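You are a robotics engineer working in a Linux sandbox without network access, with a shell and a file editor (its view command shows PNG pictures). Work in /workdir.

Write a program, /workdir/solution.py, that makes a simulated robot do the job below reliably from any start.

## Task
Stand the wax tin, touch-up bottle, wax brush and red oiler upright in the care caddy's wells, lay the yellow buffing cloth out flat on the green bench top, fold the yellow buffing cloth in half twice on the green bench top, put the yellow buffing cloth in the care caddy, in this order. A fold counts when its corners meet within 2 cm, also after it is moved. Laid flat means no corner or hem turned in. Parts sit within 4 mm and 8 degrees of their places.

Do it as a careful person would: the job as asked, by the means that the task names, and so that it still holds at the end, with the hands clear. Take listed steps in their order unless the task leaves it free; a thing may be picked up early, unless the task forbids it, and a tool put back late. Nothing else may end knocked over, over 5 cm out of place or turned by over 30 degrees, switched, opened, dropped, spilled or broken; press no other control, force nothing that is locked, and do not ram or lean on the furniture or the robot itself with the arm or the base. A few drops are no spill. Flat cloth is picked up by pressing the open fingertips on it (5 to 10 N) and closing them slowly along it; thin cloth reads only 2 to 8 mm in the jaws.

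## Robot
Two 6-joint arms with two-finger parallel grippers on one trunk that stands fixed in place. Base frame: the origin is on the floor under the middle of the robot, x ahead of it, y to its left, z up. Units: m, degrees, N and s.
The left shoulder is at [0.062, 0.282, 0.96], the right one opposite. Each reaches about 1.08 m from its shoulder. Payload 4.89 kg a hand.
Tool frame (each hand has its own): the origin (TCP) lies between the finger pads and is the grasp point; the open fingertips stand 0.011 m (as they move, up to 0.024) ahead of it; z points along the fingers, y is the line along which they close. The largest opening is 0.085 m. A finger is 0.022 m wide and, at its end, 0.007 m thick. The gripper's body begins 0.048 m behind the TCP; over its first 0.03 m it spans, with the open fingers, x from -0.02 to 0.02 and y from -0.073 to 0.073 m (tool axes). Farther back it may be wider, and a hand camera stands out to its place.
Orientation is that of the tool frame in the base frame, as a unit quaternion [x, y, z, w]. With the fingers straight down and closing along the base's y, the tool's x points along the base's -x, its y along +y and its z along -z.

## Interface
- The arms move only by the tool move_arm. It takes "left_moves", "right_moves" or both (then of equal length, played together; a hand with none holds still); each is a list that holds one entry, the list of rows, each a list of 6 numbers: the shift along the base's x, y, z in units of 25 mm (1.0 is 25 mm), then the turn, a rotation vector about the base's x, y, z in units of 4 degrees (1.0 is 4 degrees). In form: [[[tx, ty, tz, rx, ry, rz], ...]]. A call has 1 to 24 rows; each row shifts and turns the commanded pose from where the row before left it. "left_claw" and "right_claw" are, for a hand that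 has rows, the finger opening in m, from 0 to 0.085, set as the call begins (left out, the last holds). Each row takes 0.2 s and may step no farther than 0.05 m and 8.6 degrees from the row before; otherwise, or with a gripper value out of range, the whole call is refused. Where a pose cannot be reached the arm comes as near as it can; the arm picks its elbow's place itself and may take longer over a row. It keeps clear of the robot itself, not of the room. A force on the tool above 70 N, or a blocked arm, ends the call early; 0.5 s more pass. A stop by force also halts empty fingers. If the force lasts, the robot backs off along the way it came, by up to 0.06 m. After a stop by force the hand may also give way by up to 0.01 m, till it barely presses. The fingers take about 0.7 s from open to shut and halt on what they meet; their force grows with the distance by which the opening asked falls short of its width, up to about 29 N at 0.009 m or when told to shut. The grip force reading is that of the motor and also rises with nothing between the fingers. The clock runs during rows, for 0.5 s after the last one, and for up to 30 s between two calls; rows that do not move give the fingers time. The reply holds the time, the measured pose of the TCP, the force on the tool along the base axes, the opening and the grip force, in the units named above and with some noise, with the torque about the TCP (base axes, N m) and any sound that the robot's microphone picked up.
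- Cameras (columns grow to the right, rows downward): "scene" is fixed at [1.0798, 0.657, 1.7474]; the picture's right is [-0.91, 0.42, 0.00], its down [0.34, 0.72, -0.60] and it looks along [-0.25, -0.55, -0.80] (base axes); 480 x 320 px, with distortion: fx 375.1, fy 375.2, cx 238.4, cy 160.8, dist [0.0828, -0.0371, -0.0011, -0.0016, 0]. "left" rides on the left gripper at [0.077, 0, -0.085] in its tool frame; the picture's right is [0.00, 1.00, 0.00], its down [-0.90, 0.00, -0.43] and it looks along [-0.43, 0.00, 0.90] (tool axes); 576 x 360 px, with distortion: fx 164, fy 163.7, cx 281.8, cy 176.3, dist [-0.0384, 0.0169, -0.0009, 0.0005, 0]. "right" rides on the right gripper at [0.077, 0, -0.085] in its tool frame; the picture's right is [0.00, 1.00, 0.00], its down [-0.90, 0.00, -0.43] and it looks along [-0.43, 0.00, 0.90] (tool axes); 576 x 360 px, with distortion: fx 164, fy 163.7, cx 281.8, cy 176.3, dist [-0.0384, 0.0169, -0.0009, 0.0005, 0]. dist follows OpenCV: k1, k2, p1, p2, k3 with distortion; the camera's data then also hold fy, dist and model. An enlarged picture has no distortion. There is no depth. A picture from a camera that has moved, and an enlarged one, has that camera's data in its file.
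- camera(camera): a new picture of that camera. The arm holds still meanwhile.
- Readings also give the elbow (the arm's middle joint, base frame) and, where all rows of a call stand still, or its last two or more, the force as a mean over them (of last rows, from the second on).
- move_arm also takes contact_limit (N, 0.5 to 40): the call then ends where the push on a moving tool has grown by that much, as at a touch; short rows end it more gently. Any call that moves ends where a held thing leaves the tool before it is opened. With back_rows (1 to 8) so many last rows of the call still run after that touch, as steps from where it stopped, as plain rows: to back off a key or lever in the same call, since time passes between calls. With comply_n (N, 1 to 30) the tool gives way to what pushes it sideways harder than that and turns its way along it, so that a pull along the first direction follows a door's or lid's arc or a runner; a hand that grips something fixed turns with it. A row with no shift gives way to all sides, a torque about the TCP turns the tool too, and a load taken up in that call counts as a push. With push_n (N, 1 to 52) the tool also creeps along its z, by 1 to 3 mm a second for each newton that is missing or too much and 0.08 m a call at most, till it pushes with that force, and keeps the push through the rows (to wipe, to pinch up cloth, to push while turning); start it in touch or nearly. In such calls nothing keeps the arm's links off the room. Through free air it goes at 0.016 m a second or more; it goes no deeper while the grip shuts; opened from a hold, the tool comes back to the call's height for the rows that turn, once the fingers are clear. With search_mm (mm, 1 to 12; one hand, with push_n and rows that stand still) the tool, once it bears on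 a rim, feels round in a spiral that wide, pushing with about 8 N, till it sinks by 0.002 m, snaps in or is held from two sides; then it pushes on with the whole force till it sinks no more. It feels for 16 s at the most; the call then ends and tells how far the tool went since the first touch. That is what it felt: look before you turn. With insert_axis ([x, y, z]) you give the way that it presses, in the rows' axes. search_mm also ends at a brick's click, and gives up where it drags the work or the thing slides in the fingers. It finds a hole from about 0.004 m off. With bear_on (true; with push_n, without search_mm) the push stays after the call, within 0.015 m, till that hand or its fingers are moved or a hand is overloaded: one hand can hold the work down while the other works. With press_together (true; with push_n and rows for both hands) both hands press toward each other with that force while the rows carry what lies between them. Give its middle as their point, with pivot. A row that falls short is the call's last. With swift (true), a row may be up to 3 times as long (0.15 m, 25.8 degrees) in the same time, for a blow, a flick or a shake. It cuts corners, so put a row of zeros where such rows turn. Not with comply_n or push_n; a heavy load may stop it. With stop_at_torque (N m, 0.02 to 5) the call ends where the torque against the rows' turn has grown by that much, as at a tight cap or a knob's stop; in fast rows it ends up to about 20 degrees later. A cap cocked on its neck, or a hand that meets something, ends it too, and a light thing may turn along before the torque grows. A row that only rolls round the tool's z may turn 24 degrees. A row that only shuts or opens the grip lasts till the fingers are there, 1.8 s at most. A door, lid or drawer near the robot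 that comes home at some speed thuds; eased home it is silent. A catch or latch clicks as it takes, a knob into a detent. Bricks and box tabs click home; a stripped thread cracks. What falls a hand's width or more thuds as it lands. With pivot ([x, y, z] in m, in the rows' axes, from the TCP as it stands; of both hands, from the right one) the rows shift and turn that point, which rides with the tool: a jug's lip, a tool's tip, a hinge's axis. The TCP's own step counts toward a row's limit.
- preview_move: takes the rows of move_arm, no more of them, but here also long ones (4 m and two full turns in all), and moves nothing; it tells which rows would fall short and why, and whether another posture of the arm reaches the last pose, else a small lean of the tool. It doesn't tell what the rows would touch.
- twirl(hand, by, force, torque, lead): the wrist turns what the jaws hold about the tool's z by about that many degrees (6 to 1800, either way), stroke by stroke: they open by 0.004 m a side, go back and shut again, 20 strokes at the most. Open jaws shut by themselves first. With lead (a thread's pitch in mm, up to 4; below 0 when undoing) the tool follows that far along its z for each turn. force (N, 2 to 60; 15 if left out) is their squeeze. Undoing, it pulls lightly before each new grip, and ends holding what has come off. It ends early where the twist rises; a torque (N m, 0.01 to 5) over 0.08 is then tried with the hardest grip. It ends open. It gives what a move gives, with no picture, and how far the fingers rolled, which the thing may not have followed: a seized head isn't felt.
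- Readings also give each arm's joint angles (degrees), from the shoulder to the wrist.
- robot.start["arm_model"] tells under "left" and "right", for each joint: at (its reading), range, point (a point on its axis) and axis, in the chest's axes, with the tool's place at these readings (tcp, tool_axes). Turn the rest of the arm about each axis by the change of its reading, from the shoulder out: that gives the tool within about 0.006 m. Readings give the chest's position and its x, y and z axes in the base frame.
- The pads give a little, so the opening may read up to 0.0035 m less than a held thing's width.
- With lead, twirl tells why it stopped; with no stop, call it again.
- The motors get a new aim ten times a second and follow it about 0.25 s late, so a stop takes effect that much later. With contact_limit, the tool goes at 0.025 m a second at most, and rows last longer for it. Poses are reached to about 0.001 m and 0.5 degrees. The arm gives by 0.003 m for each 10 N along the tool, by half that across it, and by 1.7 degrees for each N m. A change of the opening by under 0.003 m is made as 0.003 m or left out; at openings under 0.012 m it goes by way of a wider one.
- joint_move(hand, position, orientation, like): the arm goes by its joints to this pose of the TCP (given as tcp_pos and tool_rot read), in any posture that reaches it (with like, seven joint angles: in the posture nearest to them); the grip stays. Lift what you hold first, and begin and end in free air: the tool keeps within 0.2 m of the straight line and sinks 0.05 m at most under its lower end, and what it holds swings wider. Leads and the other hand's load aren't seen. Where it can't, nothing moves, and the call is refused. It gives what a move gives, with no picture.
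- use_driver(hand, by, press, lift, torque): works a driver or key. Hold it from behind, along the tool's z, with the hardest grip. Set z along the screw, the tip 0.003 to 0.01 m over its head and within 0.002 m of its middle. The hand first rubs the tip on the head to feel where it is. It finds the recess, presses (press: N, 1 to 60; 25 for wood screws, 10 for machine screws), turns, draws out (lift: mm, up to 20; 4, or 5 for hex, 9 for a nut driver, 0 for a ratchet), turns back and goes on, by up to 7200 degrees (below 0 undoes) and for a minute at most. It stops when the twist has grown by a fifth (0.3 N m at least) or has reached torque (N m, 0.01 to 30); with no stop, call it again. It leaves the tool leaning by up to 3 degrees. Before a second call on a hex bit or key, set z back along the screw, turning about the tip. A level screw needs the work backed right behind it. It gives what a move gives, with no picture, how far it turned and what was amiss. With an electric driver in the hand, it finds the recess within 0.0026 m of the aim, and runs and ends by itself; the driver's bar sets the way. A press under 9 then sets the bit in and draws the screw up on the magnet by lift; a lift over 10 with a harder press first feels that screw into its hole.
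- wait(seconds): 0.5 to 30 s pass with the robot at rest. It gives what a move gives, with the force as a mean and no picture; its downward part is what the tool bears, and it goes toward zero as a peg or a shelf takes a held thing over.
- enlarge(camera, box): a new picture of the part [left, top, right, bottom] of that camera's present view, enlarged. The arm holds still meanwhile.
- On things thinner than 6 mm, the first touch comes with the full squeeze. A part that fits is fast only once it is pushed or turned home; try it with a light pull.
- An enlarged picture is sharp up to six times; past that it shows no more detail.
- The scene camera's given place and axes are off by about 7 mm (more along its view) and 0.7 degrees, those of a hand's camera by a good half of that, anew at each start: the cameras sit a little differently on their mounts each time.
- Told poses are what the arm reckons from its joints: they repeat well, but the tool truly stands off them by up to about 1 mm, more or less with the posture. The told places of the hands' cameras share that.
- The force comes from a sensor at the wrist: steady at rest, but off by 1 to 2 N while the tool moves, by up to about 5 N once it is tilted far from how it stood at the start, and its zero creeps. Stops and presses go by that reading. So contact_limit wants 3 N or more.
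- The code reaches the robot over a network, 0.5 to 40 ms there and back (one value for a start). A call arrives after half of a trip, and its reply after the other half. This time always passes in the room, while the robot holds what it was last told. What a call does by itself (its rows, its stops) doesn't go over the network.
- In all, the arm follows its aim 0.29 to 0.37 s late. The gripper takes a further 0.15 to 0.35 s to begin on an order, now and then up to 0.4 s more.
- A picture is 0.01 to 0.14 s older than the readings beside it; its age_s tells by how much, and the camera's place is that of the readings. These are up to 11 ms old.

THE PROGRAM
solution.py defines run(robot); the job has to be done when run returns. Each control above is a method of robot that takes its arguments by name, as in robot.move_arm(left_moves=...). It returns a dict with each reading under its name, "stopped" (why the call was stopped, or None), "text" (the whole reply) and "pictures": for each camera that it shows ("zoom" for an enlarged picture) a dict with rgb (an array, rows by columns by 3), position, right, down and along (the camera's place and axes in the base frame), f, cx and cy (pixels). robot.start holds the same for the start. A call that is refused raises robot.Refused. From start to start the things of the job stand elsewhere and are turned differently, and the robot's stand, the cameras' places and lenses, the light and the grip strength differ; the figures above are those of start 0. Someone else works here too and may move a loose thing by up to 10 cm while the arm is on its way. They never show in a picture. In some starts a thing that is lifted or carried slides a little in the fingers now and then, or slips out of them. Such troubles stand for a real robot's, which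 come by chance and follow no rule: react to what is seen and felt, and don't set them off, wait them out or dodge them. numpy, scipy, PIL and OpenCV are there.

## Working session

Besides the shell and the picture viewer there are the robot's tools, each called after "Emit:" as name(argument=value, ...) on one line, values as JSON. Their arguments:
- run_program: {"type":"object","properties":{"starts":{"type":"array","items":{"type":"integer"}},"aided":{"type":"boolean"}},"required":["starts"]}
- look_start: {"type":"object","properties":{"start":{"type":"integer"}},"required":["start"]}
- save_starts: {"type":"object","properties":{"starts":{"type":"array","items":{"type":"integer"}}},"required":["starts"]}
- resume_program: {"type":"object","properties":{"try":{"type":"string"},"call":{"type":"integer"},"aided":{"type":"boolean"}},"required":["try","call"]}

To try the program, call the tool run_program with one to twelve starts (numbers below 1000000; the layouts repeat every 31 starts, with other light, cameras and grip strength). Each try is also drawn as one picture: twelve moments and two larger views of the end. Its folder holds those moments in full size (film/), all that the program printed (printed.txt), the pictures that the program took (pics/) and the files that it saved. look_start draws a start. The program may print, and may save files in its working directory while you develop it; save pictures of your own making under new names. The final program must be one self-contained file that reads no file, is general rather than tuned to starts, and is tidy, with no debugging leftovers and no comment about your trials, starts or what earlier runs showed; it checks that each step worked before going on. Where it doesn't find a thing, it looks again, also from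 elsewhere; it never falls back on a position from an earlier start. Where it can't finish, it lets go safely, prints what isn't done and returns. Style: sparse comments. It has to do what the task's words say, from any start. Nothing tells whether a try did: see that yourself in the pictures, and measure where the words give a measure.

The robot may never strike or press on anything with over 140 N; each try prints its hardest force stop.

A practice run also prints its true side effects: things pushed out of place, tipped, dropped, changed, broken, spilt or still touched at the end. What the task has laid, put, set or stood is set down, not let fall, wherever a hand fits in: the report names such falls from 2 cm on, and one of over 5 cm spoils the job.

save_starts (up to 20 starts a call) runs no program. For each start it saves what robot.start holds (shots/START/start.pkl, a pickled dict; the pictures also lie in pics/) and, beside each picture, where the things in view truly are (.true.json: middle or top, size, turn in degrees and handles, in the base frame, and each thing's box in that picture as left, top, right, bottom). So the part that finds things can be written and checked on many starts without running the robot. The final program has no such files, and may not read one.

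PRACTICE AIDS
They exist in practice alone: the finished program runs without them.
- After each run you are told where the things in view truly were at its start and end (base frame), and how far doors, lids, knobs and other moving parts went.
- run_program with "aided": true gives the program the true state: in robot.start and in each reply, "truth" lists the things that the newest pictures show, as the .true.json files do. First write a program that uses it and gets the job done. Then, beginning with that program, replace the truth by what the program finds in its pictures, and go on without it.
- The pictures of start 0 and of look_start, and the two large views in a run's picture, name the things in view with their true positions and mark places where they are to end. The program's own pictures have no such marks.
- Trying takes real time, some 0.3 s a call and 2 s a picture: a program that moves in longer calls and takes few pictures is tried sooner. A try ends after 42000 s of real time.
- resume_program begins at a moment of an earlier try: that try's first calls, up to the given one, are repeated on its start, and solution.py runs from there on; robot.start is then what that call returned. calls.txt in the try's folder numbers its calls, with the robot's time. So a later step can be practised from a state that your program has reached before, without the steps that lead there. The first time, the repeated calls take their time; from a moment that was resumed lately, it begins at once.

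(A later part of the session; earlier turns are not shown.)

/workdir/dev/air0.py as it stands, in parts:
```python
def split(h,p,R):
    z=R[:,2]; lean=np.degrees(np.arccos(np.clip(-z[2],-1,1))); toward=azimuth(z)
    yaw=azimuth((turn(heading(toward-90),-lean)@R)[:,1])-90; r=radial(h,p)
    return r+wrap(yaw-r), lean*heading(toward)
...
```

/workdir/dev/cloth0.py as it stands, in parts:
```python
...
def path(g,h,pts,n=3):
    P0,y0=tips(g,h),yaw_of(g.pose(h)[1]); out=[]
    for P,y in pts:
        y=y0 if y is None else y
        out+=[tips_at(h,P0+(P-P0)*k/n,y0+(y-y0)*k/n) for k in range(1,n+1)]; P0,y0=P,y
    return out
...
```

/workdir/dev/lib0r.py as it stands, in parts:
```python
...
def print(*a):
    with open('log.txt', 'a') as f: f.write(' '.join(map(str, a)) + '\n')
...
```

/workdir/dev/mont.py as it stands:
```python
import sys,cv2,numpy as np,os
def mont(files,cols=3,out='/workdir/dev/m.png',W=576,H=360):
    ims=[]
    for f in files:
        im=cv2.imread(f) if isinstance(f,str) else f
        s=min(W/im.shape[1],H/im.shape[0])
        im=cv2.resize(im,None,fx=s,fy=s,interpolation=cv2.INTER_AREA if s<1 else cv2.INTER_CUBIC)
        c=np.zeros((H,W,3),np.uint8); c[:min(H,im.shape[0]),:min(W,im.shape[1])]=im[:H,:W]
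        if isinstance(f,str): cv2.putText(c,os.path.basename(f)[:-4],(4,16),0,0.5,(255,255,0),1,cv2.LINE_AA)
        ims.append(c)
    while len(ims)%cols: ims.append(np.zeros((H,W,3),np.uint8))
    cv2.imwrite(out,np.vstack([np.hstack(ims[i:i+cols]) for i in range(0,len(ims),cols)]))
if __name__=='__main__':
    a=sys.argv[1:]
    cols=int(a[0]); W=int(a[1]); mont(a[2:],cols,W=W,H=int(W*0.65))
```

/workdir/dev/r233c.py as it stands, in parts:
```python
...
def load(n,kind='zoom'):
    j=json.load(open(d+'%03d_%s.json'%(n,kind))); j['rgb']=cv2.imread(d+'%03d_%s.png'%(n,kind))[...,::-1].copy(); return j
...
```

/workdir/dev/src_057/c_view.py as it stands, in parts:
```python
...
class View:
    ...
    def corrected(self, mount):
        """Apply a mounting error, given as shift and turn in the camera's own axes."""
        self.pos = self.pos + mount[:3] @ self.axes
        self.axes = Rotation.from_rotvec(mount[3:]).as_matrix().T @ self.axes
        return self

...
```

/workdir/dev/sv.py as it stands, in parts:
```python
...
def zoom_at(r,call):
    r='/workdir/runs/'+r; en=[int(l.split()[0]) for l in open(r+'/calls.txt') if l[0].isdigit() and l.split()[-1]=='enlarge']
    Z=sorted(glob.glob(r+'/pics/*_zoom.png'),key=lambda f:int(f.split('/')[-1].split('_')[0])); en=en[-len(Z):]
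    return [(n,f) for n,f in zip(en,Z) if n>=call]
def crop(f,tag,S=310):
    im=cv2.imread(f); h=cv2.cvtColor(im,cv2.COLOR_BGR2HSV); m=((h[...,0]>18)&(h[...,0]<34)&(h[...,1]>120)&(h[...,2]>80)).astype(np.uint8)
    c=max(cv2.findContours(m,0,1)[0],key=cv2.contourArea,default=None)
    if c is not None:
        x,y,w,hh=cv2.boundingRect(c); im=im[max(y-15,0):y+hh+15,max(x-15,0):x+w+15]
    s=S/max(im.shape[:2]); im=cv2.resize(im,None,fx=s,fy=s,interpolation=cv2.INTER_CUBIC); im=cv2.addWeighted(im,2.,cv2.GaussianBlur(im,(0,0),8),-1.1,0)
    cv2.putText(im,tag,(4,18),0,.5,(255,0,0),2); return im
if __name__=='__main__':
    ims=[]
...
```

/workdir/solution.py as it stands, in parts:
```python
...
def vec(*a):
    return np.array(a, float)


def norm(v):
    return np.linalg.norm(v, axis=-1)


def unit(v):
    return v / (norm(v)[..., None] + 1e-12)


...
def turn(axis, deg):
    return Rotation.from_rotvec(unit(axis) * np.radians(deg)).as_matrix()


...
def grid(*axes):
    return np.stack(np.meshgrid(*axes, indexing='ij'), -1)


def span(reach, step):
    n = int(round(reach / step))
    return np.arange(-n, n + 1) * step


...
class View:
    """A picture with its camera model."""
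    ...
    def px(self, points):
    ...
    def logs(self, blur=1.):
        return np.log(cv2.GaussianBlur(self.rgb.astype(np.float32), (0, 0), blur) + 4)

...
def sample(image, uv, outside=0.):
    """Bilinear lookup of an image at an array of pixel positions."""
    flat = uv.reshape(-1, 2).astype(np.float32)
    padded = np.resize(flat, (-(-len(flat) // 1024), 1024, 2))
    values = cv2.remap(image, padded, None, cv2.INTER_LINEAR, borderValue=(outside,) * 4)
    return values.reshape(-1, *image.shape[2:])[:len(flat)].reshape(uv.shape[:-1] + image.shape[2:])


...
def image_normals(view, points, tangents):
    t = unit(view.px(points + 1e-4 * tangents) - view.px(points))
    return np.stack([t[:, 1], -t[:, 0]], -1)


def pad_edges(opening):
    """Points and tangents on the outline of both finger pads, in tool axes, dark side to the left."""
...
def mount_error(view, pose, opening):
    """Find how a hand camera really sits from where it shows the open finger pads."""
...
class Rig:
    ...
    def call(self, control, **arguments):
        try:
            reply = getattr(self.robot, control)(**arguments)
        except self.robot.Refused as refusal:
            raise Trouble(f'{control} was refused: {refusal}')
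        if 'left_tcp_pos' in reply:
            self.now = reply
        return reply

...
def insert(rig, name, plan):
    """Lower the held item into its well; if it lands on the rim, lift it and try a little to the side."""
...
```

View /workdir/dev/m.png

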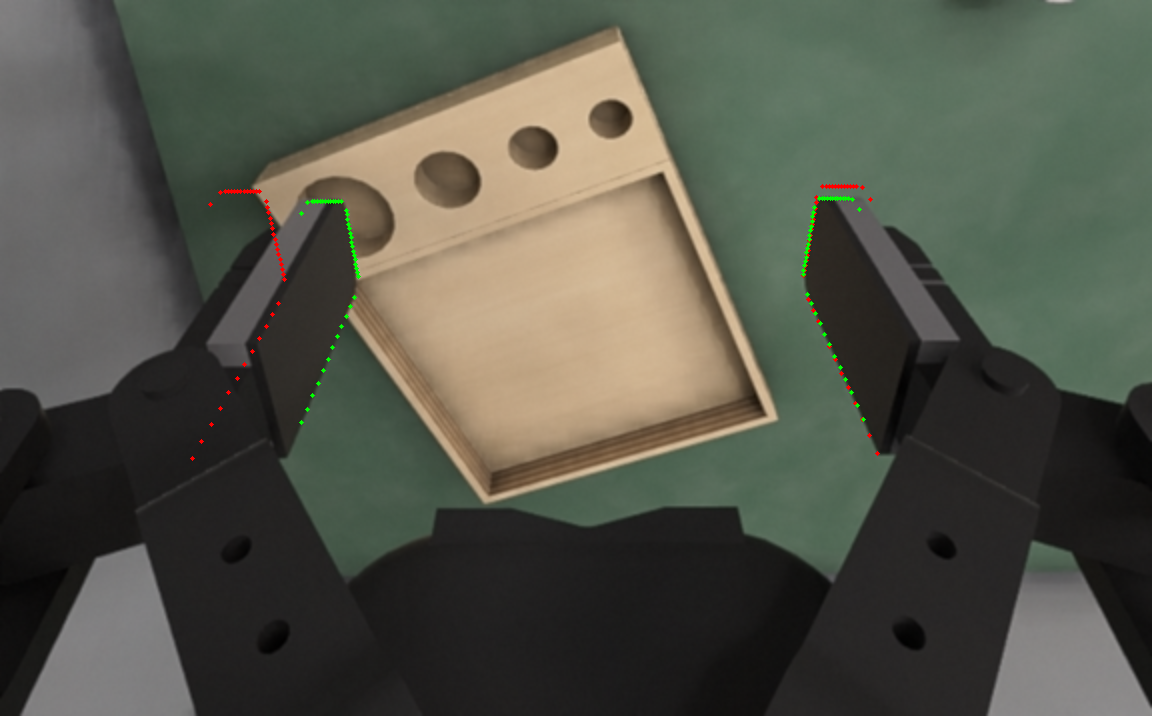

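```bash
cd /workdir; grep -h '^mount' runs/*/log.txt | sort -u | python3 -c "
import sys,re,numpy as np
M=[[float(x) for x in re.findall(r'-?\d+\.\d*',l)] for l in sys.stdin]; M=np.array([m for m in M if len(m)==6]); print(len(M),M.std(0).round(1),M.min(0),M.max(0),M.mean(0).round(1))"
nproc
cat > dev/calall.py <<'E'
import sys,json,glob,pickle,time,os; sys.path.insert(0,'/workdir')
import numpy as np, cv2
from solution import *
from multiprocessing import Pool
cv2.setNumThreads(1)
def mount2(view, pose, opening):
    p, R = pose
    points, tangents = pad_edges(opening)
    points = p + points @ R.T
    normals = image_normals(view, points, tangents @ R.T)
    pixel = view.focal[0] / 164

    def contrast(shifts, roll, grey, width):
        moved = view.pos + (points - view.pos - shifts[..., None, :] @ view.axes) @ turn(view.axes[2], roll)
        uv = view.px(moved)
        step = sample(grey, uv - normals * width) - sample(grey, uv + normals * width)
        return np.clip(step, -.2, .8)

    shifts = grid(span(.012, .00075), span(.012, .00075), span(.027, .0015)).reshape(-1, 3)
    start = shifts[np.argmax(contrast(shifts, 0, view.logs(.7 * pixel).mean(2), 1.5 * pixel).mean(-1))]
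    grey = cv2.GaussianBlur(view.rgb.astype(np.float32).mean(2), (0, 0), .8)
    grey /= 2 * np.median(grey)
    best = minimize(lambda x: .002 * x[3] ** 2 - contrast(x[:3] / 1000, x[3], grey, 1.).mean(), np.r_[start * 1000, 0],
                    method='Powell', options=dict(xtol=.02, ftol=1e-4))
    c=contrast(best.x[:3]/1000,best.x[3],view.logs(1.).mean(2),2.5)
    return np.r_[best.x[:3] / 1000, 0, 0, np.radians(best.x[3])], (c>.15).mean(), -best.fun
def job(a):
    d,n=a
    try:
        j=json.load(open(d+'/pics/%03d_zoom.json'%n)); j['rgb']=cv2.imread(d+'/pics/%03d_zoom.png'%n)[...,::-1].copy()
    except Exception: return None
    v=View(j)
    R=(np.linalg.inv(vec((0, 1, 0), (-.903, 0, -.43), (-.43, 0, .903)))@v.axes).T
    R=np.diag([-1.,1,-1])
    p=v.pos-R@(.077,0,-.085)
    s=d.split('start')[1]
    if os.path.exists('shots/%s/start.pkl'%s): p=np.array(pickle.load(open('shots/%s/start.pkl'%s,'rb'))[('left','right')[n-1]+'_tcp_pos'])
    t=time.time(); m,q,f=mount2(v,(p,R),.085); t=time.time()-t
    o=mount_error(v,(p,R),.085)
    return d,n,(m*1000).round(1),round(q,2),round(f,2),round(float(norm((m-o)[:3])*1000),1),round(t,1)
D={d.split('start')[1]:d for d in sorted(glob.glob('runs/0[2-5]*')) if open(d+'/calls.txt').readline().startswith('1 0.0 s enlarge') and 'repeat' not in open(d+'/calls.txt').read()}
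with Pool(4) as P: Rr=[r for r in P.map(job,[(d,n) for d in D.values() for n in (1,2)]) if r]
print(len(Rr))
for r in sorted(Rr,key=lambda r:r[3])[:14]: print(r)
print()
for r in sorted(Rr,key=lambda r:-r[5])[:14]: print(r)
E
time python3 dev/calall.py
```

```text
30 [2.7 2.3 4.9 0.  0.  3.7] [-5.5 -7.2 -9.3  0.   0.  -7.1] [5.5 3.7 9.6 0.  0.  9.4] [-1.3 -0.6 -1.7  0.   0.   0.5]
2
106
('runs/035_start168', 2, array([-0.6, -2.7, -6.6,  0. ,  0. ,  0.8]), np.float64(0.56), np.float64(0.16), 2.2, 0.7)
('runs/035_start159', 2, array([-12. ,   0.1, -19.2,   0. ,   0. ,   6.7]), np.float64(0.57), np.float64(0.15), 18.7, 0.6)
('runs/055_start202', 2, array([ -3.6,  -7.8, -10.2,   0. ,   0. ,  -1.5]), np.float64(0.64), np.float64(0.09), 4.7, 0.6)
('runs/035_start170', 1, array([ 1.8, -3.5,  2.4,  0. ,  0. , -0.2]), np.float64(0.67), np.float64(0.19), 0.0, 0.6)
('runs/033_start153', 1, array([ -5.5,   2.2, -10.8,   0. ,   0. , -24.6]), np.float64(0.7), np.float64(0.27), 13.5, 0.6)
('runs/057_start232', 1, array([-5. ,  3. ,  2.1,  0. ,  0. ,  0.6]), np.float64(0.7), np.float64(0.21), 0.0, 0.7)
('runs/042_start183', 1, array([ 0.2, -2.1, -6.5,  0. ,  0. , -2.9]), np.float64(0.71), np.float64(0.3), 2.7, 0.6)
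('runs/033_start126', 2, array([ 0.9, -0.1,  0.4,  0. ,  0. , -3.3]), np.float64(0.73), np.float64(0.17), 1.8, 0.8)
('runs/035_start166', 2, array([-7.5, -4. , -8. ,  0. ,  0. , -9.9]), np.float64(0.73), np.float64(0.23), 0.0, 0.9)
('runs/042_start174', 1, array([ 6.2, -2.7,  5.9,  0. ,  0. , -0.1]), np.float64(0.77), np.float64(0.29), 0.0, 0.6)
('runs/042_start194', 2, array([-1.5, -0.3,  2.2,  0. ,  0. , 10.7]), np.float64(0.79), np.float64(0.22), 0.1, 0.8)
('runs/057_start231', 2, array([ 3.6,  0.4, -1.8,  0. ,  0. ,  2.6]), np.float64(0.79), np.float64(0.14), 0.0, 0.7)
('runs/033_start154', 2, array([5.5, 1.2, 8. , 0. , 0. , 9.3]), np.float64(0.8), np.float64(0.16), 0.0, 0.8)
('runs/055_start205', 2, array([-0.3,  1. , -0.8,  0. ,  0. , -7.1]), np.float64(0.8), np.float64(0.17), 0.0, 0.7)

('runs/057_start233', 2, array([  0.3,   3.3, -14.9,   0. ,   0. ,   5. ]), np.float64(0.85), np.float64(0.19), 19.0, 0.3)
('runs/035_start159', 2, array([-12. ,   0.1, -19.2,   0. ,   0. ,   6.7]), np.float64(0.57), np.float64(0.15), 18.7, 0.6)
('runs/033_start153', 1, array([ -5.5,   2.2, -10.8,   0. ,   0. , -24.6]), np.float64(0.7), np.float64(0.27), 13.5, 0.6)
('runs/055_start202', 2, array([ -3.6,  -7.8, -10.2,   0. ,   0. ,  -1.5]), np.float64(0.64), np.float64(0.09), 4.7, 0.6)
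('runs/042_start183', 1, array([ 0.2, -2.1, -6.5,  0. ,  0. , -2.9]), np.float64(0.71), np.float64(0.3), 2.7, 0.6)
('runs/035_start168', 2, array([-0.6, -2.7, -6.6,  0. ,  0. ,  0.8]), np.float64(0.56), np.float64(0.16), 2.2, 0.7)
('runs/033_start126', 2, array([ 0.9, -0.1,  0.4,  0. ,  0. , -3.3]), np.float64(0.73), np.float64(0.17), 1.8, 0.8)
('runs/042_start176', 1, array([-0.6,  1.8,  2.9,  0. ,  0. , 11.7]), np.float64(0.9), np.float64(0.31), 1.7, 0.9)
('runs/035_start168', 1, array([ -2.4,  -4.5,  -2.8,   0. ,   0. , -11.6]), np.float64(0.81), np.float64(0.27), 1.2, 0.6)
('runs/035_start166', 1, array([ 0.3, -2. , 12.4,  0. ,  0. ,  2.9]), np.float64(0.89), np.float64(0.17), 0.9, 0.7)
('runs/055_start205', 1, array([ 0.8, -1.6,  3.5,  0. ,  0. ,  0.7]), np.float64(0.88), np.float64(0.21), 0.4, 0.8)
('runs/057_start226', 2, array([-1.5, -4.6,  6. ,  0. ,  0. ,  0.3]), np.float64(0.8), np.float64(0.14), 0.3, 0.6)
('runs/033_start127', 1, array([ 0.4, -1.9, -0.6,  0. ,  0. , -3. ]), np.float64(0.88), np.float64(0.24), 0.2, 0.6)
('runs/033_start130', 2, array([-0.7, -0.3, 10.2,  0. ,  0. ,  5.9]), np.float64(0.9), np.float64(0.28), 0.2, 0.9)
real	0m26.741s
user	0m42.094s
sys	0m9.794s
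```

```bash
cd /workdir; cat src/i_fold.py
```

```text
# ---------------------------------------------------------------- folding and stowing

HALF = CLOTH / 2
SPLAY, SKEW, CARRY_LEAN = 8, 9, 42
SHELF_JAW, BITE, SIDE_INSET = .036, .026, .02
PADS = vec(0, .028, .12)  # where a hand camera shows the fingertips, in its own axes
OVER = .115  # how far off the tray's middle the cloth lands
CREEP = .003, .0055  # how far the top half draws back, across and lengthwise, as the cloth goes into the tray


def in_order(Q):
    """Corners from the near right one on, anticlockwise."""
    return np.roll(Q, -np.argmin(Q[:, 0] + Q[:, 1]), 0)


def true_up(rig):
    """Look at the flat cloth from two opposite sides and so find how the left camera is tilted on its mount."""
    looks = [survey(rig, yaw=yaw) for yaw in (90, -90)]
    if max(misfit(P, CLOTH, CLOTH) for _, P in looks) > 3:
        return
    pixels = [(view, view.px(quadrangle(P))) for view, P in looks]

    def mount(tilt):
        return np.r_[PADS - Rotation.from_rotvec((*tilt, 0)).apply(PADS), tilt, 0]

    def offset(tilt):
        a, b = [copy(view).corrected(mount(tilt)).on(uv, BENCH_Z + .002).mean(0) for view, uv in pixels]
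        return (a - b)[:2] * 1000

    tilt = least_squares(offset, (0, 0)).x
    note('   tilt', np.degrees(tilt).round(2), offset((0, 0)).round(1))  #DEV
    if norm(tilt) < np.radians(2.5):
        rig.mount['left'] += mount(tilt)


def check_fold(rig, width):
    """Judge by the outline of a fold whose corners lie at the front how well these meet."""
    P = survey(rig)[1]
    if misfit(P, HALF, width) > 1.7:
        raise Trouble('the fold has not come out square')
    Q = in_order(quadrangle(P))
    right, _, left, near = sides(Q)
    apart = np.hypot(2 * (max(left, right) - HALF), near - width)
    note('   gap %.0f' % (1000 * apart), (sides(Q) * 1000).round(), (bluntness(P, Q) * 1000).round())  #DEV
    if apart > .018 or abs(left - right) > .01 or bluntness(P, Q[::3]).max() > .012:
        raise Trouble('the corners of the fold do not meet')


def first_fold(rig, Q, jaw=.05):
    """Pinch both ends of the line that halves the cloth, lift it and lay it down with the halves trailing."""
    a, b, c, d = in_order(Q)
    middle, line = above(Q.mean(0), 0), (c + d - a - b) / 2
    poses = {hand: line_pose(rig, hand, middle + s * (line / 2 - .016 * unit(line)), line, jaw) for hand, s in SIDE.items()}
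    note('   fold', {h: (p[0][:2].round(2).tolist(), round(attitude(h, p)[0]), round(norm(attitude(h, p)[1]))) for h, p in poses.items()})  #DEV
    for hand, pose in poses.items():
        rig.reach(hand, shifted(pose, .09 * UP), jaw)
    if not press_and_close(rig, poses, jaw):
        raise Trouble('the fold line will not be pinched')
    edge, T = above((rig.world.front, max(caddy_left(rig.world) + .22, .08)), 0), turn(UP, 90 - azimuth(line))
    stops = [edge + (x, 0, z) for x, z in ((-.07, HALF + .025), (-.07, HALF - .05), (HALF + .03, .006))]
    paths = {hand: [(stop + T @ (p - middle), T @ R) for stop in stops] for hand, (p, R) in poses.items()}
    rig.move({hand: [shifted(poses[hand], (HALF + .025) * UP), path[0]] for hand, path in paths.items()}, .12, rest=3)
    show_cloth(rig)  #DEV
    need_hold(rig, *SIDE)
    rig.move({hand: path[1:] for hand, path in paths.items()}, .1)
    let_go(rig, *SIDE, jaw=.03)
    check_fold(rig, CLOTH)


def turn_strip(rig, Q):
    """Turn the folded strip end-on to the front edge, its closed side to the left and a little behind."""
    a, b, c, d = in_order(Q)
    start, slant = Q.mean(0), azimuth(c + d - a - b)
    goal = above((rig.world.front + HALF + .025, max(caddy_left(rig.world) + .14, .04)), 0)
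    stops = [(start + (goal - start) * (min(2 * t, 1), t * t, 0), slant + t * (180 - SKEW - slant)) for t in np.linspace(0, 1, 7)]
    slide(rig, {'left': [on_cloth(middle + .12 * heading(course), course - 180, 20, .03) for middle, course in stops],
                'right': [pointing('right', middle - .12 * heading(course), course - 180) for middle, course in stops]}, .03)


def level(hand, point, lean, jaw=0., yaw=0.):
    """Fingers closing up and down, pitched to point away from the robot, with the lower one's tip at a point."""
    R = turn(UP, yaw) @ turn(heading(-90), lean) @ tool(-90 * SIDE[hand], SPLAY)
    return point + jaw / 2 * SIDE[hand] * R[:, 1] - tip(jaw) * R[:, 2], R


def make_shelf(rig, hand, y):
    """Hold the lower finger against the front edge, flush with the bench and as level as the arm allows."""
    edge = above((rig.world.front - .004, y), -.002)
    lean = next((lean for lean in range(84, 50, -2) if reachable(hand, level(hand, edge, lean, SHELF_JAW), slack=-2)), 50)
    edge -= .012 * np.cos(np.radians(lean)) * UP
    rig.reach(hand, level(hand, edge + (-.06, .08 * SIDE[hand], .15), 30, SHELF_JAW), SHELF_JAW)
    rig.move({hand: [level(hand, edge + (-.05, .03 * SIDE[hand], .03), lean - 6, SHELF_JAW),
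                     level(hand, edge + (-.012, 0, 0), lean, SHELF_JAW)]})
    rig.move({hand: [level(hand, edge, lean, SHELF_JAW)]}, touch=4)


def grip_faces(rig, hand):
    show_cloth(rig)  #DEV
    rig.still({hand: 0}, 3)
    note('   level grip', rig.width(hand))  #DEV
    need_hold(rig, hand)


def arches(rig):
    """Whether the cloth has stubbed on the right hand's lower finger, which shows as a dark hollow over it."""
    point = rig.tips('right') + rig.width('right') / 2 * rig.pose('right')[1][:, 1]
    view = rig.picture('right', cube(rig.tips('right') + (0, .04, -.02), .06, .1, .04))
    keep(view, tag='level')  #DEV
    hollow, lit = [sample(view.tints(), view.px(point + grid(*axes)))[..., 2] for axes in (
        (span(.012, .002) - .006, [-.012], span(.005, .001) + .0155), (span(.03, .01) + .07, span(.02, .01) + .03, [.006]))]
    note('   hollow %.2f' % (hollow < np.percentile(lit, 85) - .5).mean())  #DEV
    return (hollow < np.percentile(lit, 85) - .5).mean() > .4


def feed(rig, spot, handle):
    """Slide the cloth onto the right hand's lower finger till a spot of it is at the tip, and grip."""
    make_shelf(rig, 'right', spot[1])
    path = [on_cloth(handle + (x, 0, 0), 0, 0, .05) for x in (0, rig.world.front - .005 - spot[0])]
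    slide(rig, {'left': path}, .05)
    if arches(rig):
        slide(rig, {'left': path[::-1]}, .05)
        raise Trouble('the cloth has caught on the finger')
    grip_faces(rig, 'right')


def second_fold(rig, Q):
    """Take the strip's near end by its faces, lay the strip out and bring that end back over it."""
    a, b, _, d = in_order(Q)
    across, lengthwise, apart = unit(d - a), unit(b - a), HALF - 2 * SIDE_INSET
    spot = a + SIDE_INSET * across + BITE * lengthwise
    note('   skew %.1f' % (90 - azimuth(across)))  #DEV
    feed(rig, spot, (a + d) / 2 + .075 * lengthwise)
    pull = (spot - Q.mean(0)) * apart * max(across[0], 0) / (Q.mean(0) - spot)[0]
    make_shelf(rig, 'left', (spot + apart * across + pull)[1])
    rig.move({'right': [shifted(rig.pose('right'), pull)]}, .03)
    grip_faces(rig, 'left')

    def lead(right, along, stops, speed):
        yaw = azimuth(along) - azimuth(across)
        rig.move({hand: [level(hand, right + (hand == 'left') * apart * along + (x, 0, z), lean, yaw=yaw) for x, z, lean in stops]
                  for hand in SIDE}, speed, rest=1)
        show_cloth(rig)  #DEV
        need_hold(rig, *SIDE)

    right = above((rig.world.front, spot[1]), 0)
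    lead(right, heading(90), ((-.01, .05, 58), (.05, .22, 30), (.05, .34, 25), (-.04, .34, 25)), .15)
    lead(right, heading(90), ((-.04, .26, 25), (.28, .1, 30), (.19, .125, 30)), .13)
    near = {hand: closer_look(rig, hand, Corner(right + (.02, apart / 2 + s * HALF / 2, 0), heading(-45 * s)), .045).point
            for hand, s in SIDE.items()}
    along = unit(near['left'] - near['right'])
    goal = above(near['right'] + (SIDE_INSET - CREEP[0]) * along + (BITE - CREEP[1]) * cross(along, UP), 0)
    lead(goal, along, ((.07, .075, 45), (0, .018, 58)), .08)
    rig.still(dict.fromkeys(SIDE, .02), 3)
    rig.move({hand: [shifted(rig.pose(hand), vec(*by)) for by in ((-.04, 0, .01), (-.04, 0, .08))] for hand in SIDE}, .1)
    check_fold(rig, HALF)


def turn_stack(rig, Q):
    """Turn the folded cloth till its own four corners, the near right ones, point at the front edge."""
    stack, middle = in_order(Q)[0], Q.mean(0)
    twist = wrap(180 + SPLAY - azimuth(stack - middle))
    goal = above((rig.world.front + norm(stack - middle) + .005, max(middle[1], caddy_left(rig.world) + .13)), 0)
    slide(rig, {'left': [on_cloth(middle, -twist, 0, .07), on_cloth(goal, 0, 0, .07)]}, .07)


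def tray_path(rig, start):
    """The best way from a pose to trail the hanging cloth into the tray and draw back, and the wall it then lies over.

    The fingers stay leant to the same side throughout, so that the cloth's weight keeps its layers together.
    Its open side lands over a wall (not that by the wells), where the loose corner hangs free and cannot tuck under.
    """
    middle = tray_middle(rig.world)
    half = HALF / np.sqrt(2)
    hang = 2 * half - .035
    options = [(abs(askew) - lean + abs(wrap(yaw - 180)) / 4 - 1000 * out, wall, out, yaw, lean)
               for wall, out in zip(rig.world.caddy[2] + vec(0, 90, 180, 270), (OVER, 0, OVER, OVER))
               for askew in range(-20, 21, 4) for yaw in [wall + 45 + askew] for lean in range(CARRY_LEAN, 23, -6)]
    for _, wall, out, yaw, lean in sorted(options):
        end = middle + (hang - half - .002) * heading(yaw) + out * heading(yaw - 45) + .014 * UP
        stops = [(hang - .02, hang + .08), (hang - .02, hang + .02), (hang - .065, hang - .04), (hang - .1, .09),
                 (.05, .06), (0, .005), (-.02, .035), (-.02, .1)]
        path = [(end - back * heading(yaw) + height * UP - tip(0) * R[:, 2], R)
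                for back, height in stops for R in [tool(yaw - 90, lean - 7 * (back < .1), yaw + 180)]]
        if (reachable('right', path[1], 12) and rig.world.clearance(arm_balls('right', path[-3], .03)) > .002
                and not rig.fault(rig.track({'right': path}, .24, {'right': start}), {'right': .03})):
            note('   tray way %.0f (%.0f) lean %d' % (wrap(yaw - rig.world.caddy[2]), yaw, lean))  #DEV
            return path, wall
    raise Trouble('the right hand cannot bring the cloth into the caddy')


def draw_in(rig, P, wall):
    """Press the fingertips on the cloth beside its spine and slide it to the middle of the tray."""
    a, b = [P[np.argmin(P @ heading(wall + s))] for s in (45, -45)]
    twist = np.clip(wrap(azimuth(b - a) - wall - 90, 180), -20, 20)
    inset = np.clip(TRAY_HALF - .03 - ((a + b) / 2 - tray_middle(rig.world)) @ heading(wall), .01, .035)
    here = (a + b) / 2 + inset * heading(wall + twist)
    there = tray_middle(rig.world) - (HALF / 2 + .004 - inset) * heading(wall)
    options = [(lean + abs(wrap(yaw - wall, 180)) / 4, lean, yaw)
               for lean in range(0, 50, 3) for yaw in radial('right', here) + span(90, 15)]
    note('   spine', (rig.world.caddy_local(np.array([a, b])) * 1000 - (0, 1000 * TRAY_ROW)).round().tolist(), 'twist %.0f' % twist)  #DEV
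    for _, lean, yaw in sorted(options):
        path = [shifted(on_cloth(point, yaw + t, lean, .03), (FLOOR_Z - BENCH_Z) * UP) for point, t in ((here, twist), (there, 0))]
        if all(reachable('right', pose) and reachable('right', shifted(pose, .07 * UP))
               and rig.world.clearance(arm_balls('right', pose, .03)) > .003 for pose in path):
            note('   draw in lean %d yaw %.0f' % (lean, wrap(yaw - wall, 180)))  #DEV
            return slide(rig, {'right': path}, .03)
    raise Trouble('the right hand cannot draw the cloth into the tray')


def stow(rig, Q):
    """Take the cloth's four corners by their faces, trail it into the tray and draw it to the middle."""
    stack = Q[np.argmin(Q[:, 0])]
    spot = stack + (.035, .004, 0)
    feed(rig, spot, (stack + 3 * Q.mean(0)) / 4)
    rig.park('left')
    rig.move({'right': [level('right', above((rig.world.front + x, spot[1]), z), lean) for x, z, lean in
                        ((0, .04, 80), (.03, .14, 50), (.08, .28, CARRY_LEAN))]}, .12)
    show_cloth(rig)  #DEV
    path, wall = tray_path(rig, rig.pose('right'))
    need_hold(rig, 'right')
    rig.move({'right': path[:2]}, .15, rest=3)
    need_hold(rig, 'right')
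    rig.move({'right': path[2:-2]}, .1)
    show_cloth(rig)  #DEV
    rig.still({'right': .03}, 4)
    rig.move({'right': path[-2:]}, .1, skip=['caddy'])
    for tries_left in (3, 2, 1, 0):
        P = outline(survey(rig, tray_middle(rig.world) + .03 * heading(wall), .2, 'right')[0], .012, 9)
        note('   in tray %.0f misfit %.1f' % (1000 * rig.world.tray_distance(P).max(), misfit(P, HALF, HALF)))  #DEV
        if rig.world.tray_distance(P).max() < -.006 or not tries_left:
            break
        draw_in(rig, P, wall)
    if rig.world.tray_distance(P).max() > .005 or misfit(P, HALF, HALF) > 3:
        raise Trouble('the cloth does not lie folded in the tray')
```

```bash
cd /workdir; cat > dev/calview.py <<'E'
import re
src=open('dev/calall.py').read().split("D={d.split")[0]; exec(src)
sys.path.insert(0,'dev'); from mont import mont
ims=[]
for d,n in (('035_start159',2),('033_start153',1),('055_start202',2),('042_start183',1),('035_start168',2),('033_start126',2),('035_start170',1),('057_start232',1),('057_start226',2)):
    d='runs/'+d
    j=json.load(open(d+'/pics/%03d_zoom.json'%n)); j['rgb']=cv2.imread(d+'/pics/%03d_zoom.png'%n)[...,::-1].copy()
    v=View(j); R=np.diag([-1.,1,-1]); p=v.pos-R@(.077,0,-.085)
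    m=mount2(v,(p,R),.085)[0]; o=mount_error(v,(p,R),.085)
    im=j['rgb'][...,::-1].copy(); pts=p+pad_edges(.085)[0]@R.T
    for mm,c in ((o,(0,0,255)),(m,(0,255,0))):
        for u,w in View(j).corrected(mm).px(pts): cv2.circle(im,(int(u+.5),int(w+.5)),1,c,-1)
    cv2.putText(im,d[-3:],(4,18),0,.5,(255,0,0),2); ims.append(im)
mont(ims,3,W=620,H=390)
E
python3 dev/calview.py
```

```text
(no output)
```

View /workdir/dev/m.png

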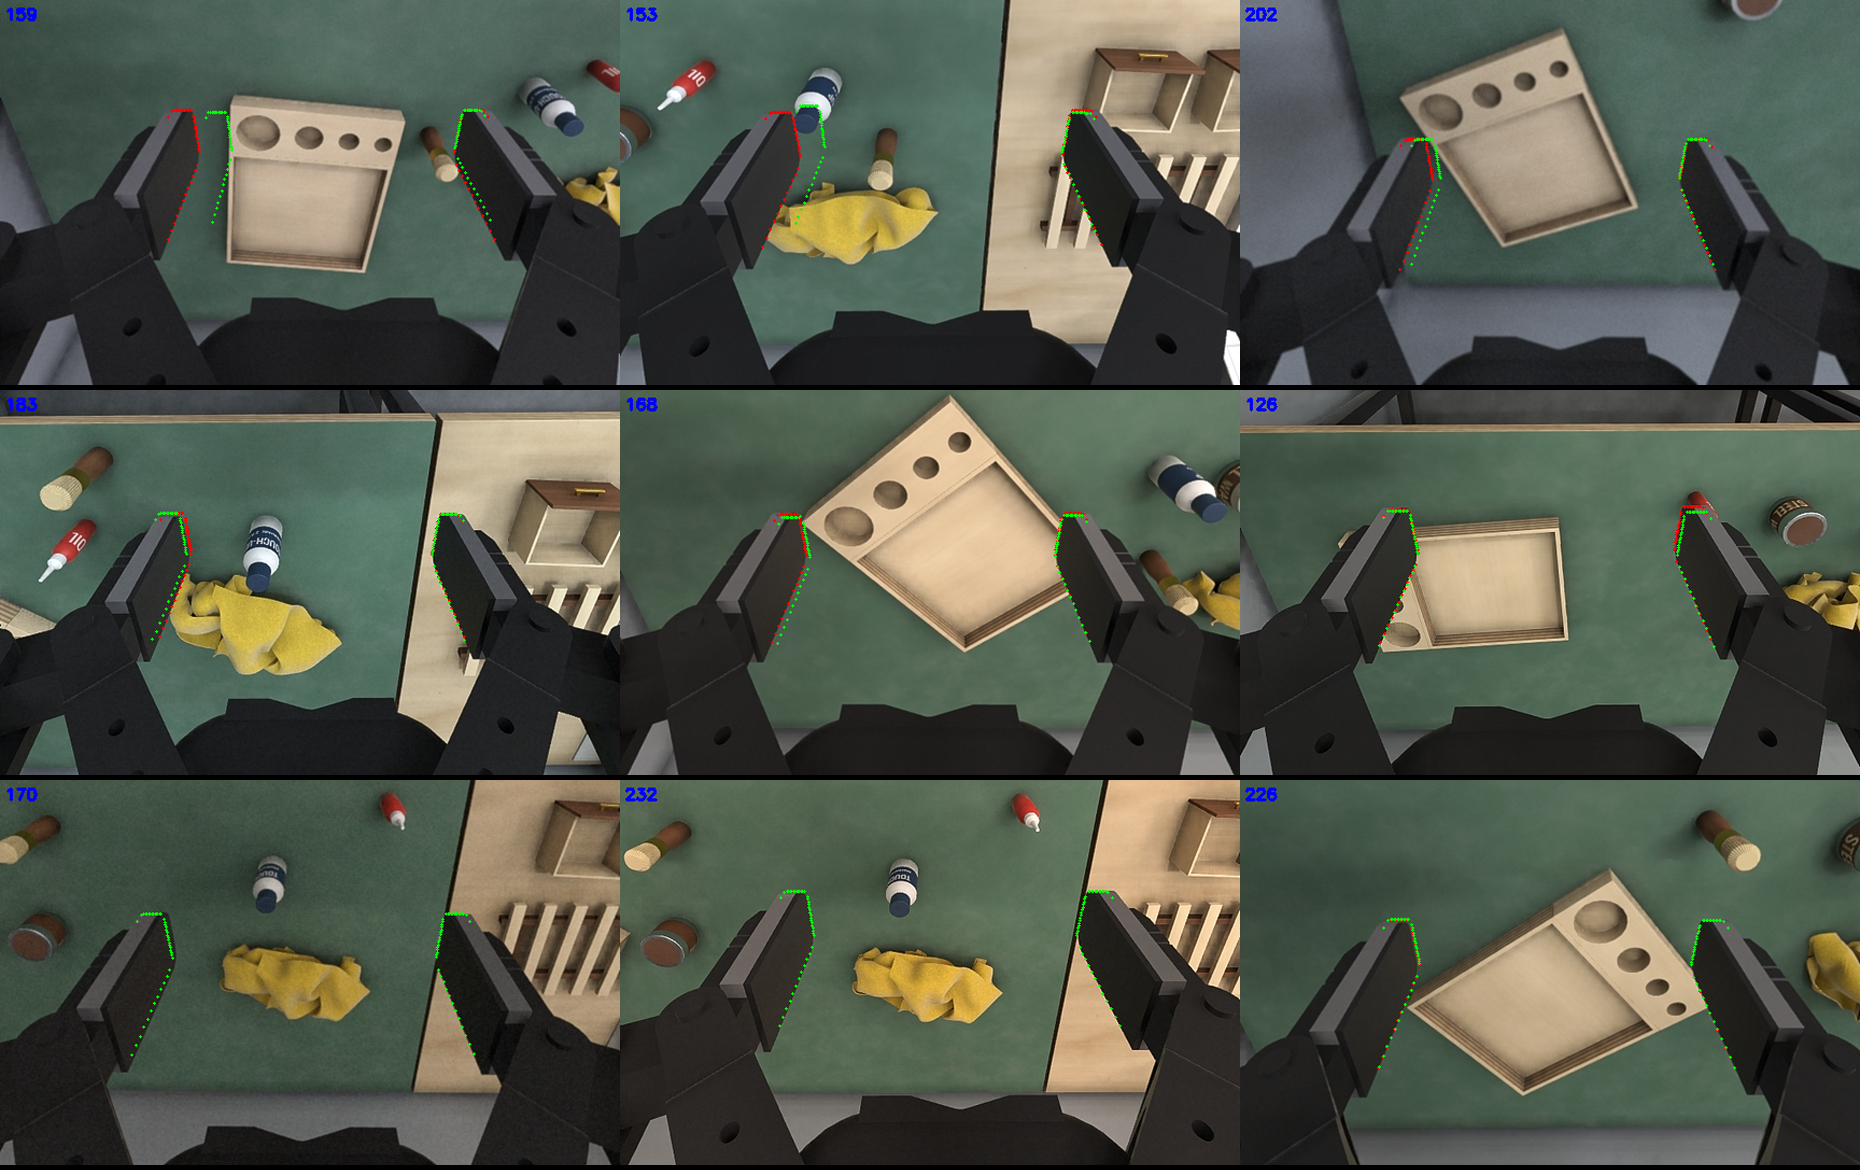

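```bash
cd /workdir; cat > dev/cal3.py <<'E'
import sys,json,glob,pickle,time,os; sys.path.insert(0,'/workdir')
import numpy as np, cv2
from solution import *
from multiprocessing import Pool
cv2.setNumThreads(1)
def mount3(view, pose, opening):
    p, R = pose
    points, tangents = pad_edges(opening)
    points = p + points @ R.T
    inward = image_normals(view, points, tangents @ R.T) * view.focal[0] / 164
    shifts = grid(span(.012, .00075), span(.012, .00075), span(.024, .001)).reshape(-1, 3)
    uv, grey = view.px(points - (shifts @ view.axes)[:, None]), view.logs(2).mean(2)
    inside, outside = sample(grey, uv + 1.5 * inward), sample(grey, uv - 1.5 * inward)
    error = np.r_[shifts[np.argmax((np.clip(outside - inside, -.2, .6) - .2 * inside).mean(1))], 0]

    def pixels(error):
        return copy(view).corrected(np.insert(error, 3, (0, 0))).px(points)

    grey = cv2.GaussianBlur(view.rgb.astype(np.float32).mean(2), (0, 0), 1)
    for reach in (2, 1):
        probes = pixels(error) + span(reach, .05)[:, None, None] * inward
        steps = sample(grey, probes - .4 * inward) - sample(grey, probes + .4 * inward)
        edges = probes[steps.argmax(0), range(len(points))]
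        fit = least_squares(lambda error: ((pixels(error) - edges) * unit(inward)).sum(1), error, x_scale=.001, loss='cauchy', f_scale=.7)
        error = fit.x
    return np.insert(error, 3, (0, 0)), (abs(fit.fun) < 1).mean(), fit.fun
def pic(d,n):
    j=json.load(open(d+'/pics/%03d_zoom.json'%n)); j['rgb']=cv2.imread(d+'/pics/%03d_zoom.png'%n)[...,::-1].copy()
    v=View(j); R=np.diag([-1.,1,-1]); p=v.pos-R@(.077,0,-.085)
    s=d.split('start')[1]
    if os.path.exists('shots/%s/start.pkl'%s): p=np.array(pickle.load(open('shots/%s/start.pkl'%s,'rb'))[('left','right')[n-1]+'_tcp_pos'])
    return j,v,(p,R)
def job(a):
    d,n=a
    try: j,v,pose=pic(d,n)
    except Exception: return None
    t=time.time(); m,q,f=mount3(v,pose,.085); t=time.time()-t
    o=mount_error(v,pose,.085)
    return d,n,(m*1000).round(1),round(float(q),2),((m-o)*1000).round(1)[[0,1,2,5]],round(float(norm((m-o)[:3])*1000),1),round(t,1),f
if __name__=='__main__':
    D={d.split('start')[1]:d for d in sorted(glob.glob('runs/0[2-9]*')) if open(d+'/calls.txt').readline().startswith('1 0.0 s enlarge') and 'repeat' not in open(d+'/calls.txt').read()}
    with Pool(2) as P: Rr=[r for r in P.map(job,[(d,n) for d in D.values() for n in (1,2)]) if r]
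    print(len(Rr))
    for r in sorted(Rr,key=lambda r:r[3])[:10]: print(r[:-1])
    print()
    for r in sorted(Rr,key=lambda r:-r[5])[:14]: print(r[:-1])
    X=np.array([r[4] for r in Rr]); print('median diff',np.median(X,0),'mad',np.median(abs(X-np.median(X,0)),0))
    F=np.array([r[-1] for r in Rr]); np.set_printoptions(linewidth=200,suppress=True); print(np.median(F,0).round(1)); print(np.median(abs(F-np.median(F,0)),0).round(1))
    print(np.array([r[2] for r in Rr]).std(0))
E
time python3 dev/cal3.py
```

```text
106
('runs/035_start159', 2, array([-12.8,   0.5, -19.7,   0. ,   0. , -27.3]), 0.55, array([ -7.6,  -2.5, -17.7, -26. ]), 19.4, 0.6)
('runs/035_start168', 2, array([-0.3, -1.6, -4.9,  0. ,  0. , -7.7]), 0.7, array([-0.2, -0. , -0.2, -4.3]), 0.2, 0.4)
('runs/055_start205', 2, array([-0.4,  1.1, -0.8,  0. ,  0. , -9. ]), 0.71, array([-0.1,  0.1,  0. , -2. ]), 0.1, 0.3)
('runs/057_start231', 2, array([ 3.6,  0.4, -1.8,  0. ,  0. ,  3. ]), 0.71, array([-0. ,  0. ,  0.1,  0.4]), 0.1, 0.3)
('runs/057_start232', 1, array([-4.2,  2.4,  0.9,  0. ,  0. , 12.9]), 0.73, array([ 0.8, -0.6, -1.1, 12.4]), 1.5, 0.3)
('runs/057_start236', 2, array([ 2.4,  0.7, -6.9,  0. ,  0. ,  4.8]), 0.73, array([ 0.1, -0.1, -0. ,  3.6]), 0.2, 0.5)
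('runs/055_start202', 2, array([-2.2, -6.8, -5.9,  0. ,  0. , -2.4]), 0.75, array([-0. ,  0. , -0.1, -0.9]), 0.1, 0.3)
('runs/057_start237', 2, array([-0. , -0.6, -4.6,  0. ,  0. , -1.2]), 0.75, array([ 0. , -0.1,  0.1,  1.3]), 0.1, 0.3)
('runs/033_start154', 2, array([5.5, 1.2, 7.9, 0. , 0. , 9.4]), 0.76, array([ 0. ,  0. , -0. ,  0.1]), 0.0, 0.6)
('runs/057_start228', 1, array([-0.8,  1.3,  4.1,  0. ,  0. ,  2.6]), 0.76, array([ 0.3, -0.2,  0.2,  6.5]), 0.4, 0.3)

('runs/035_start159', 2, array([-12.8,   0.5, -19.7,   0. ,   0. , -27.3]), 0.55, array([ -7.6,  -2.5, -17.7, -26. ]), 19.4, 0.6)
('runs/057_start233', 2, array([  0.3,   3.3, -14.8,   0. ,   0. ,   6.8]), 0.87, array([ -5.9,  -2.8, -17.7,   4.9]), 18.9, 0.3)
('runs/035_start170', 1, array([ 0.8, -3.7,  0.3,  0. ,  0. , -7.3]), 0.89, array([-1. , -0.2, -2.1, -7.2]), 2.3, 0.3)
('runs/042_start176', 1, array([-0.6,  1.8,  2.8,  0. ,  0. , 11.2]), 0.87, array([ 0.9, -0.5,  1.3, 13.3]), 1.6, 0.4)
('runs/057_start232', 1, array([-4.2,  2.4,  0.9,  0. ,  0. , 12.9]), 0.73, array([ 0.8, -0.6, -1.1, 12.4]), 1.5, 0.3)
('runs/042_start174', 1, array([ 6. , -3.1,  4.6,  0. ,  0. ,  4.8]), 0.88, array([-0.2, -0.5, -1.3,  4.8]), 1.4, 0.4)
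('runs/055_start208', 1, array([-2.9, -0.8, -3.6,  0. ,  0. ,  4.6]), 0.86, array([ 0.7, -0.3,  0.9,  9. ]), 1.2, 0.3)
('runs/042_start183', 1, array([ 0.1, -3. , -8.2,  0. ,  0. ,  7.9]), 0.87, array([ 0.6, -0.4,  0.8,  9.8]), 1.1, 0.4)
('runs/057_start226', 2, array([-0.8, -5. ,  6.7,  0. ,  0. , 11.8]), 0.83, array([ 0.6, -0.4,  0.5, 10.4]), 0.9, 0.5)
('runs/055_start215', 1, array([-4.6, -1.1, -6.4,  0. ,  0. ,  7.5]), 0.83, array([ 0.5, -0.4,  0.5,  8.6]), 0.8, 0.5)
('runs/055_start195', 1, array([-0.7, -3.7, -1.7,  0. ,  0. ,  7.7]), 0.79, array([ 0.2, -0.4, -0.2,  6.9]), 0.5, 0.6)
('runs/055_start202', 1, array([-0.4, -1.8,  1.9,  0. ,  0. , -0.8]), 0.87, array([ 0.1, -0.4, -0.3,  6.6]), 0.5, 0.4)
('runs/057_start228', 1, array([-0.8,  1.3,  4.1,  0. ,  0. ,  2.6]), 0.76, array([ 0.3, -0.2,  0.2,  6.5]), 0.4, 0.3)
('runs/033_start130', 2, array([-0.6, -0.4, 10.3,  0. ,  0. ,  7.5]), 0.89, array([ 0.2, -0.2, -0. ,  2.8]), 0.3, 0.5)
median diff [0.  0.  0.  0.2] mad [0.1 0.1 0.1 1.2]
[ 0.   2.   0.5  0.4  0.4  0.2 -1.8 -0.6 -0.   0.2  0.3  0.2  0.3 -0.  -0.1 -0.1 -0.1 -0.1 -0.1 -0.1 -0.1 -0.1 -0.1 -0.1 -0.  -0.1 -0.  -0.1 -0.4 -0.8 -0.   0.2  0.2  0.2  0.2  0.3  0.3  0.2  0.2
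  0.3  0.2  0.3 -0.5 -1.8 -0.7  0.1  0.1 -2.  -2.1 -1.1 -0.   0.4  0.6  0.7  0.6  0.2 -0.  -0.  -0.  -0.1  0.  -0.1 -0.  -0.1 -0.1 -0.1 -0.  -0.1 -0.  -0.1 -0.4 -0.9 -0.1  0.1  0.1  0.1  0.1  0.2
  0.2  0.1  0.2  0.3  0.2  0.2]
[1.9 0.2 0.4 0.3 0.4 0.6 0.6 0.6 0.2 0.1 0.2 0.2 0.2 0.2 0.1 0.1 0.1 0.1 0.1 0.1 0.1 0.1 0.1 0.1 0.1 0.1 0.1 0.1 0.1 0.2 0.1 0.2 0.2 0.1 0.2 0.1 0.1 0.1 0.2 0.2 0.2 0.2 1.4 0.4 1.5 1.9 1.9 0.3 0.2
 0.7 0.2 0.3 0.2 0.3 0.3 0.4 0.2 0.1 0.2 0.1 0.1 0.1 0.1 0.1 0.1 0.1 0.1 0.1 0.1 0.1 0.2 0.2 0.2 0.2 0.2 0.1 0.1 0.1 0.2 0.1 0.1 0.2 0.2 0.2]
[2.90425291 2.37029893 5.41063529 0.         0.         5.94805029]
real	0m30.301s
user	0m43.012s
sys	0m11.660s
```

```bash
cd /workdir; sed -i 's/np.clip(outside - inside, -.2, .6) - .2 \* inside/np.clip(outside - inside, -.2, .4) - .5 * inside/' dev/cal3.py; python3 dev/cal3.py | cut -c1-170 | head -20
```

```text
106
('runs/057_start232', 1, array([-4.4,  2.6,  1.7,  0. ,  0. , 12.3]), 0.68, array([ 0.6, -0.5, -0.4, 11.8]), 0.9, 0.4)
('runs/057_start233', 2, array([  0.1, -10.5,  20. ,   0. ,   0. ,   3.6]), 0.68, array([ -6.1, -16.6,  17. ,   1.7]), 24.5, 0.3)
('runs/055_start205', 2, array([-0.4,  1.1, -0.8,  0. ,  0. , -8.5]), 0.69, array([-0.1,  0.1,  0. , -1.5]), 0.1, 0.4)
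('runs/057_start237', 2, array([ 0. , -0.7, -4.6,  0. ,  0. , -1.1]), 0.69, array([ 0.1, -0.2,  0.1,  1.5]), 0.2, 0.3)
('runs/035_start168', 2, array([-0.3, -1.7, -4.9,  0. ,  0. , -7.7]), 0.73, array([-0.2, -0. , -0.1, -4.3]), 0.2, 0.4)
('runs/033_start154', 2, array([ 5.6,  1.1,  8. ,  0. ,  0. , 10. ]), 0.74, array([ 0. , -0. ,  0. ,  0.7]), 0.0, 0.3)
('runs/057_start231', 2, array([ 3.6,  0.4, -1.8,  0. ,  0. ,  2.9]), 0.74, array([-0. ,  0. ,  0. ,  0.2]), 0.0, 0.3)
('runs/057_start236', 2, array([ 2.4,  0.7, -6.9,  0. ,  0. ,  4.4]), 0.74, array([ 0.1, -0.1, -0. ,  3.2]), 0.2, 0.3)
('runs/033_start126', 2, array([ 1.8,  0.6, -1. ,  0. ,  0. ,  9.6]), 0.77, array([-0. ,  0. , -0. , -0.5]), 0.0, 0.4)
('runs/033_start127', 2, array([-1.9,  1.7, -0.9,  0. ,  0. ,  8.6]), 0.77, array([-0.1, -0.1, -0. , -0.8]), 0.1, 0.4)

('runs/057_start233', 2, array([  0.1, -10.5,  20. ,   0. ,   0. ,   3.6]), 0.68, array([ -6.1, -16.6,  17. ,   1.7]), 24.5, 0.3)
('runs/035_start170', 1, array([ 0.8, -3.7,  0.3,  0. ,  0. , -7.3]), 0.89, array([-1. , -0.2, -2.1, -7.2]), 2.3, 0.4)
('runs/042_start176', 1, array([-0.6,  1.7,  2.9,  0. ,  0. , 11.6]), 0.87, array([ 0.9, -0.5,  1.3, 13.7]), 1.7, 0.4)
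('runs/042_start174', 1, array([ 6. , -3.1,  4.6,  0. ,  0. ,  4.8]), 0.87, array([-0.2, -0.5, -1.3,  4.9]), 1.4, 0.3)
('runs/055_start208', 1, array([-2.9, -0.8, -3.6,  0. ,  0. ,  4.4]), 0.85, array([ 0.6, -0.3,  0.9,  8.8]), 1.2, 0.5)
('runs/042_start183', 1, array([ 0.1, -3. , -8.2,  0. ,  0. ,  8. ]), 0.87, array([ 0.6, -0.4,  0.8, 10. ]), 1.1, 0.4)
('runs/057_start226', 2, array([-0.7, -5. ,  6.7,  0. ,  0. , 12.6]), 0.86, array([ 0.7, -0.3,  0.5, 11.2]), 0.9, 0.4)
('runs/057_start232', 1, array([-4.4,  2.6,  1.7,  0. ,  0. , 12.3]), 0.68, array([ 0.6, -0.5, -0.4, 11.8]), 0.9, 0.4)
```

```bash
cd /workdir; cat > dev/lastz.py <<'E'
import sys; sys.path.insert(0,'/workdir/dev')
from sv import *
ims=[]
for a in sys.argv[2:]:
    Z=zoom_at(a.replace('_','_start'),0)[-int(sys.argv[1]):]
    ims+=[crop(f,'%s@%d'%(a[-3:],n),370) for n,f in Z]
mont(ims+[0*ims[0]]*(-len(ims)%5),5,W=370,H=370)
E
python3 dev/lastz.py 20 057_226
```

```text
(no output)
```

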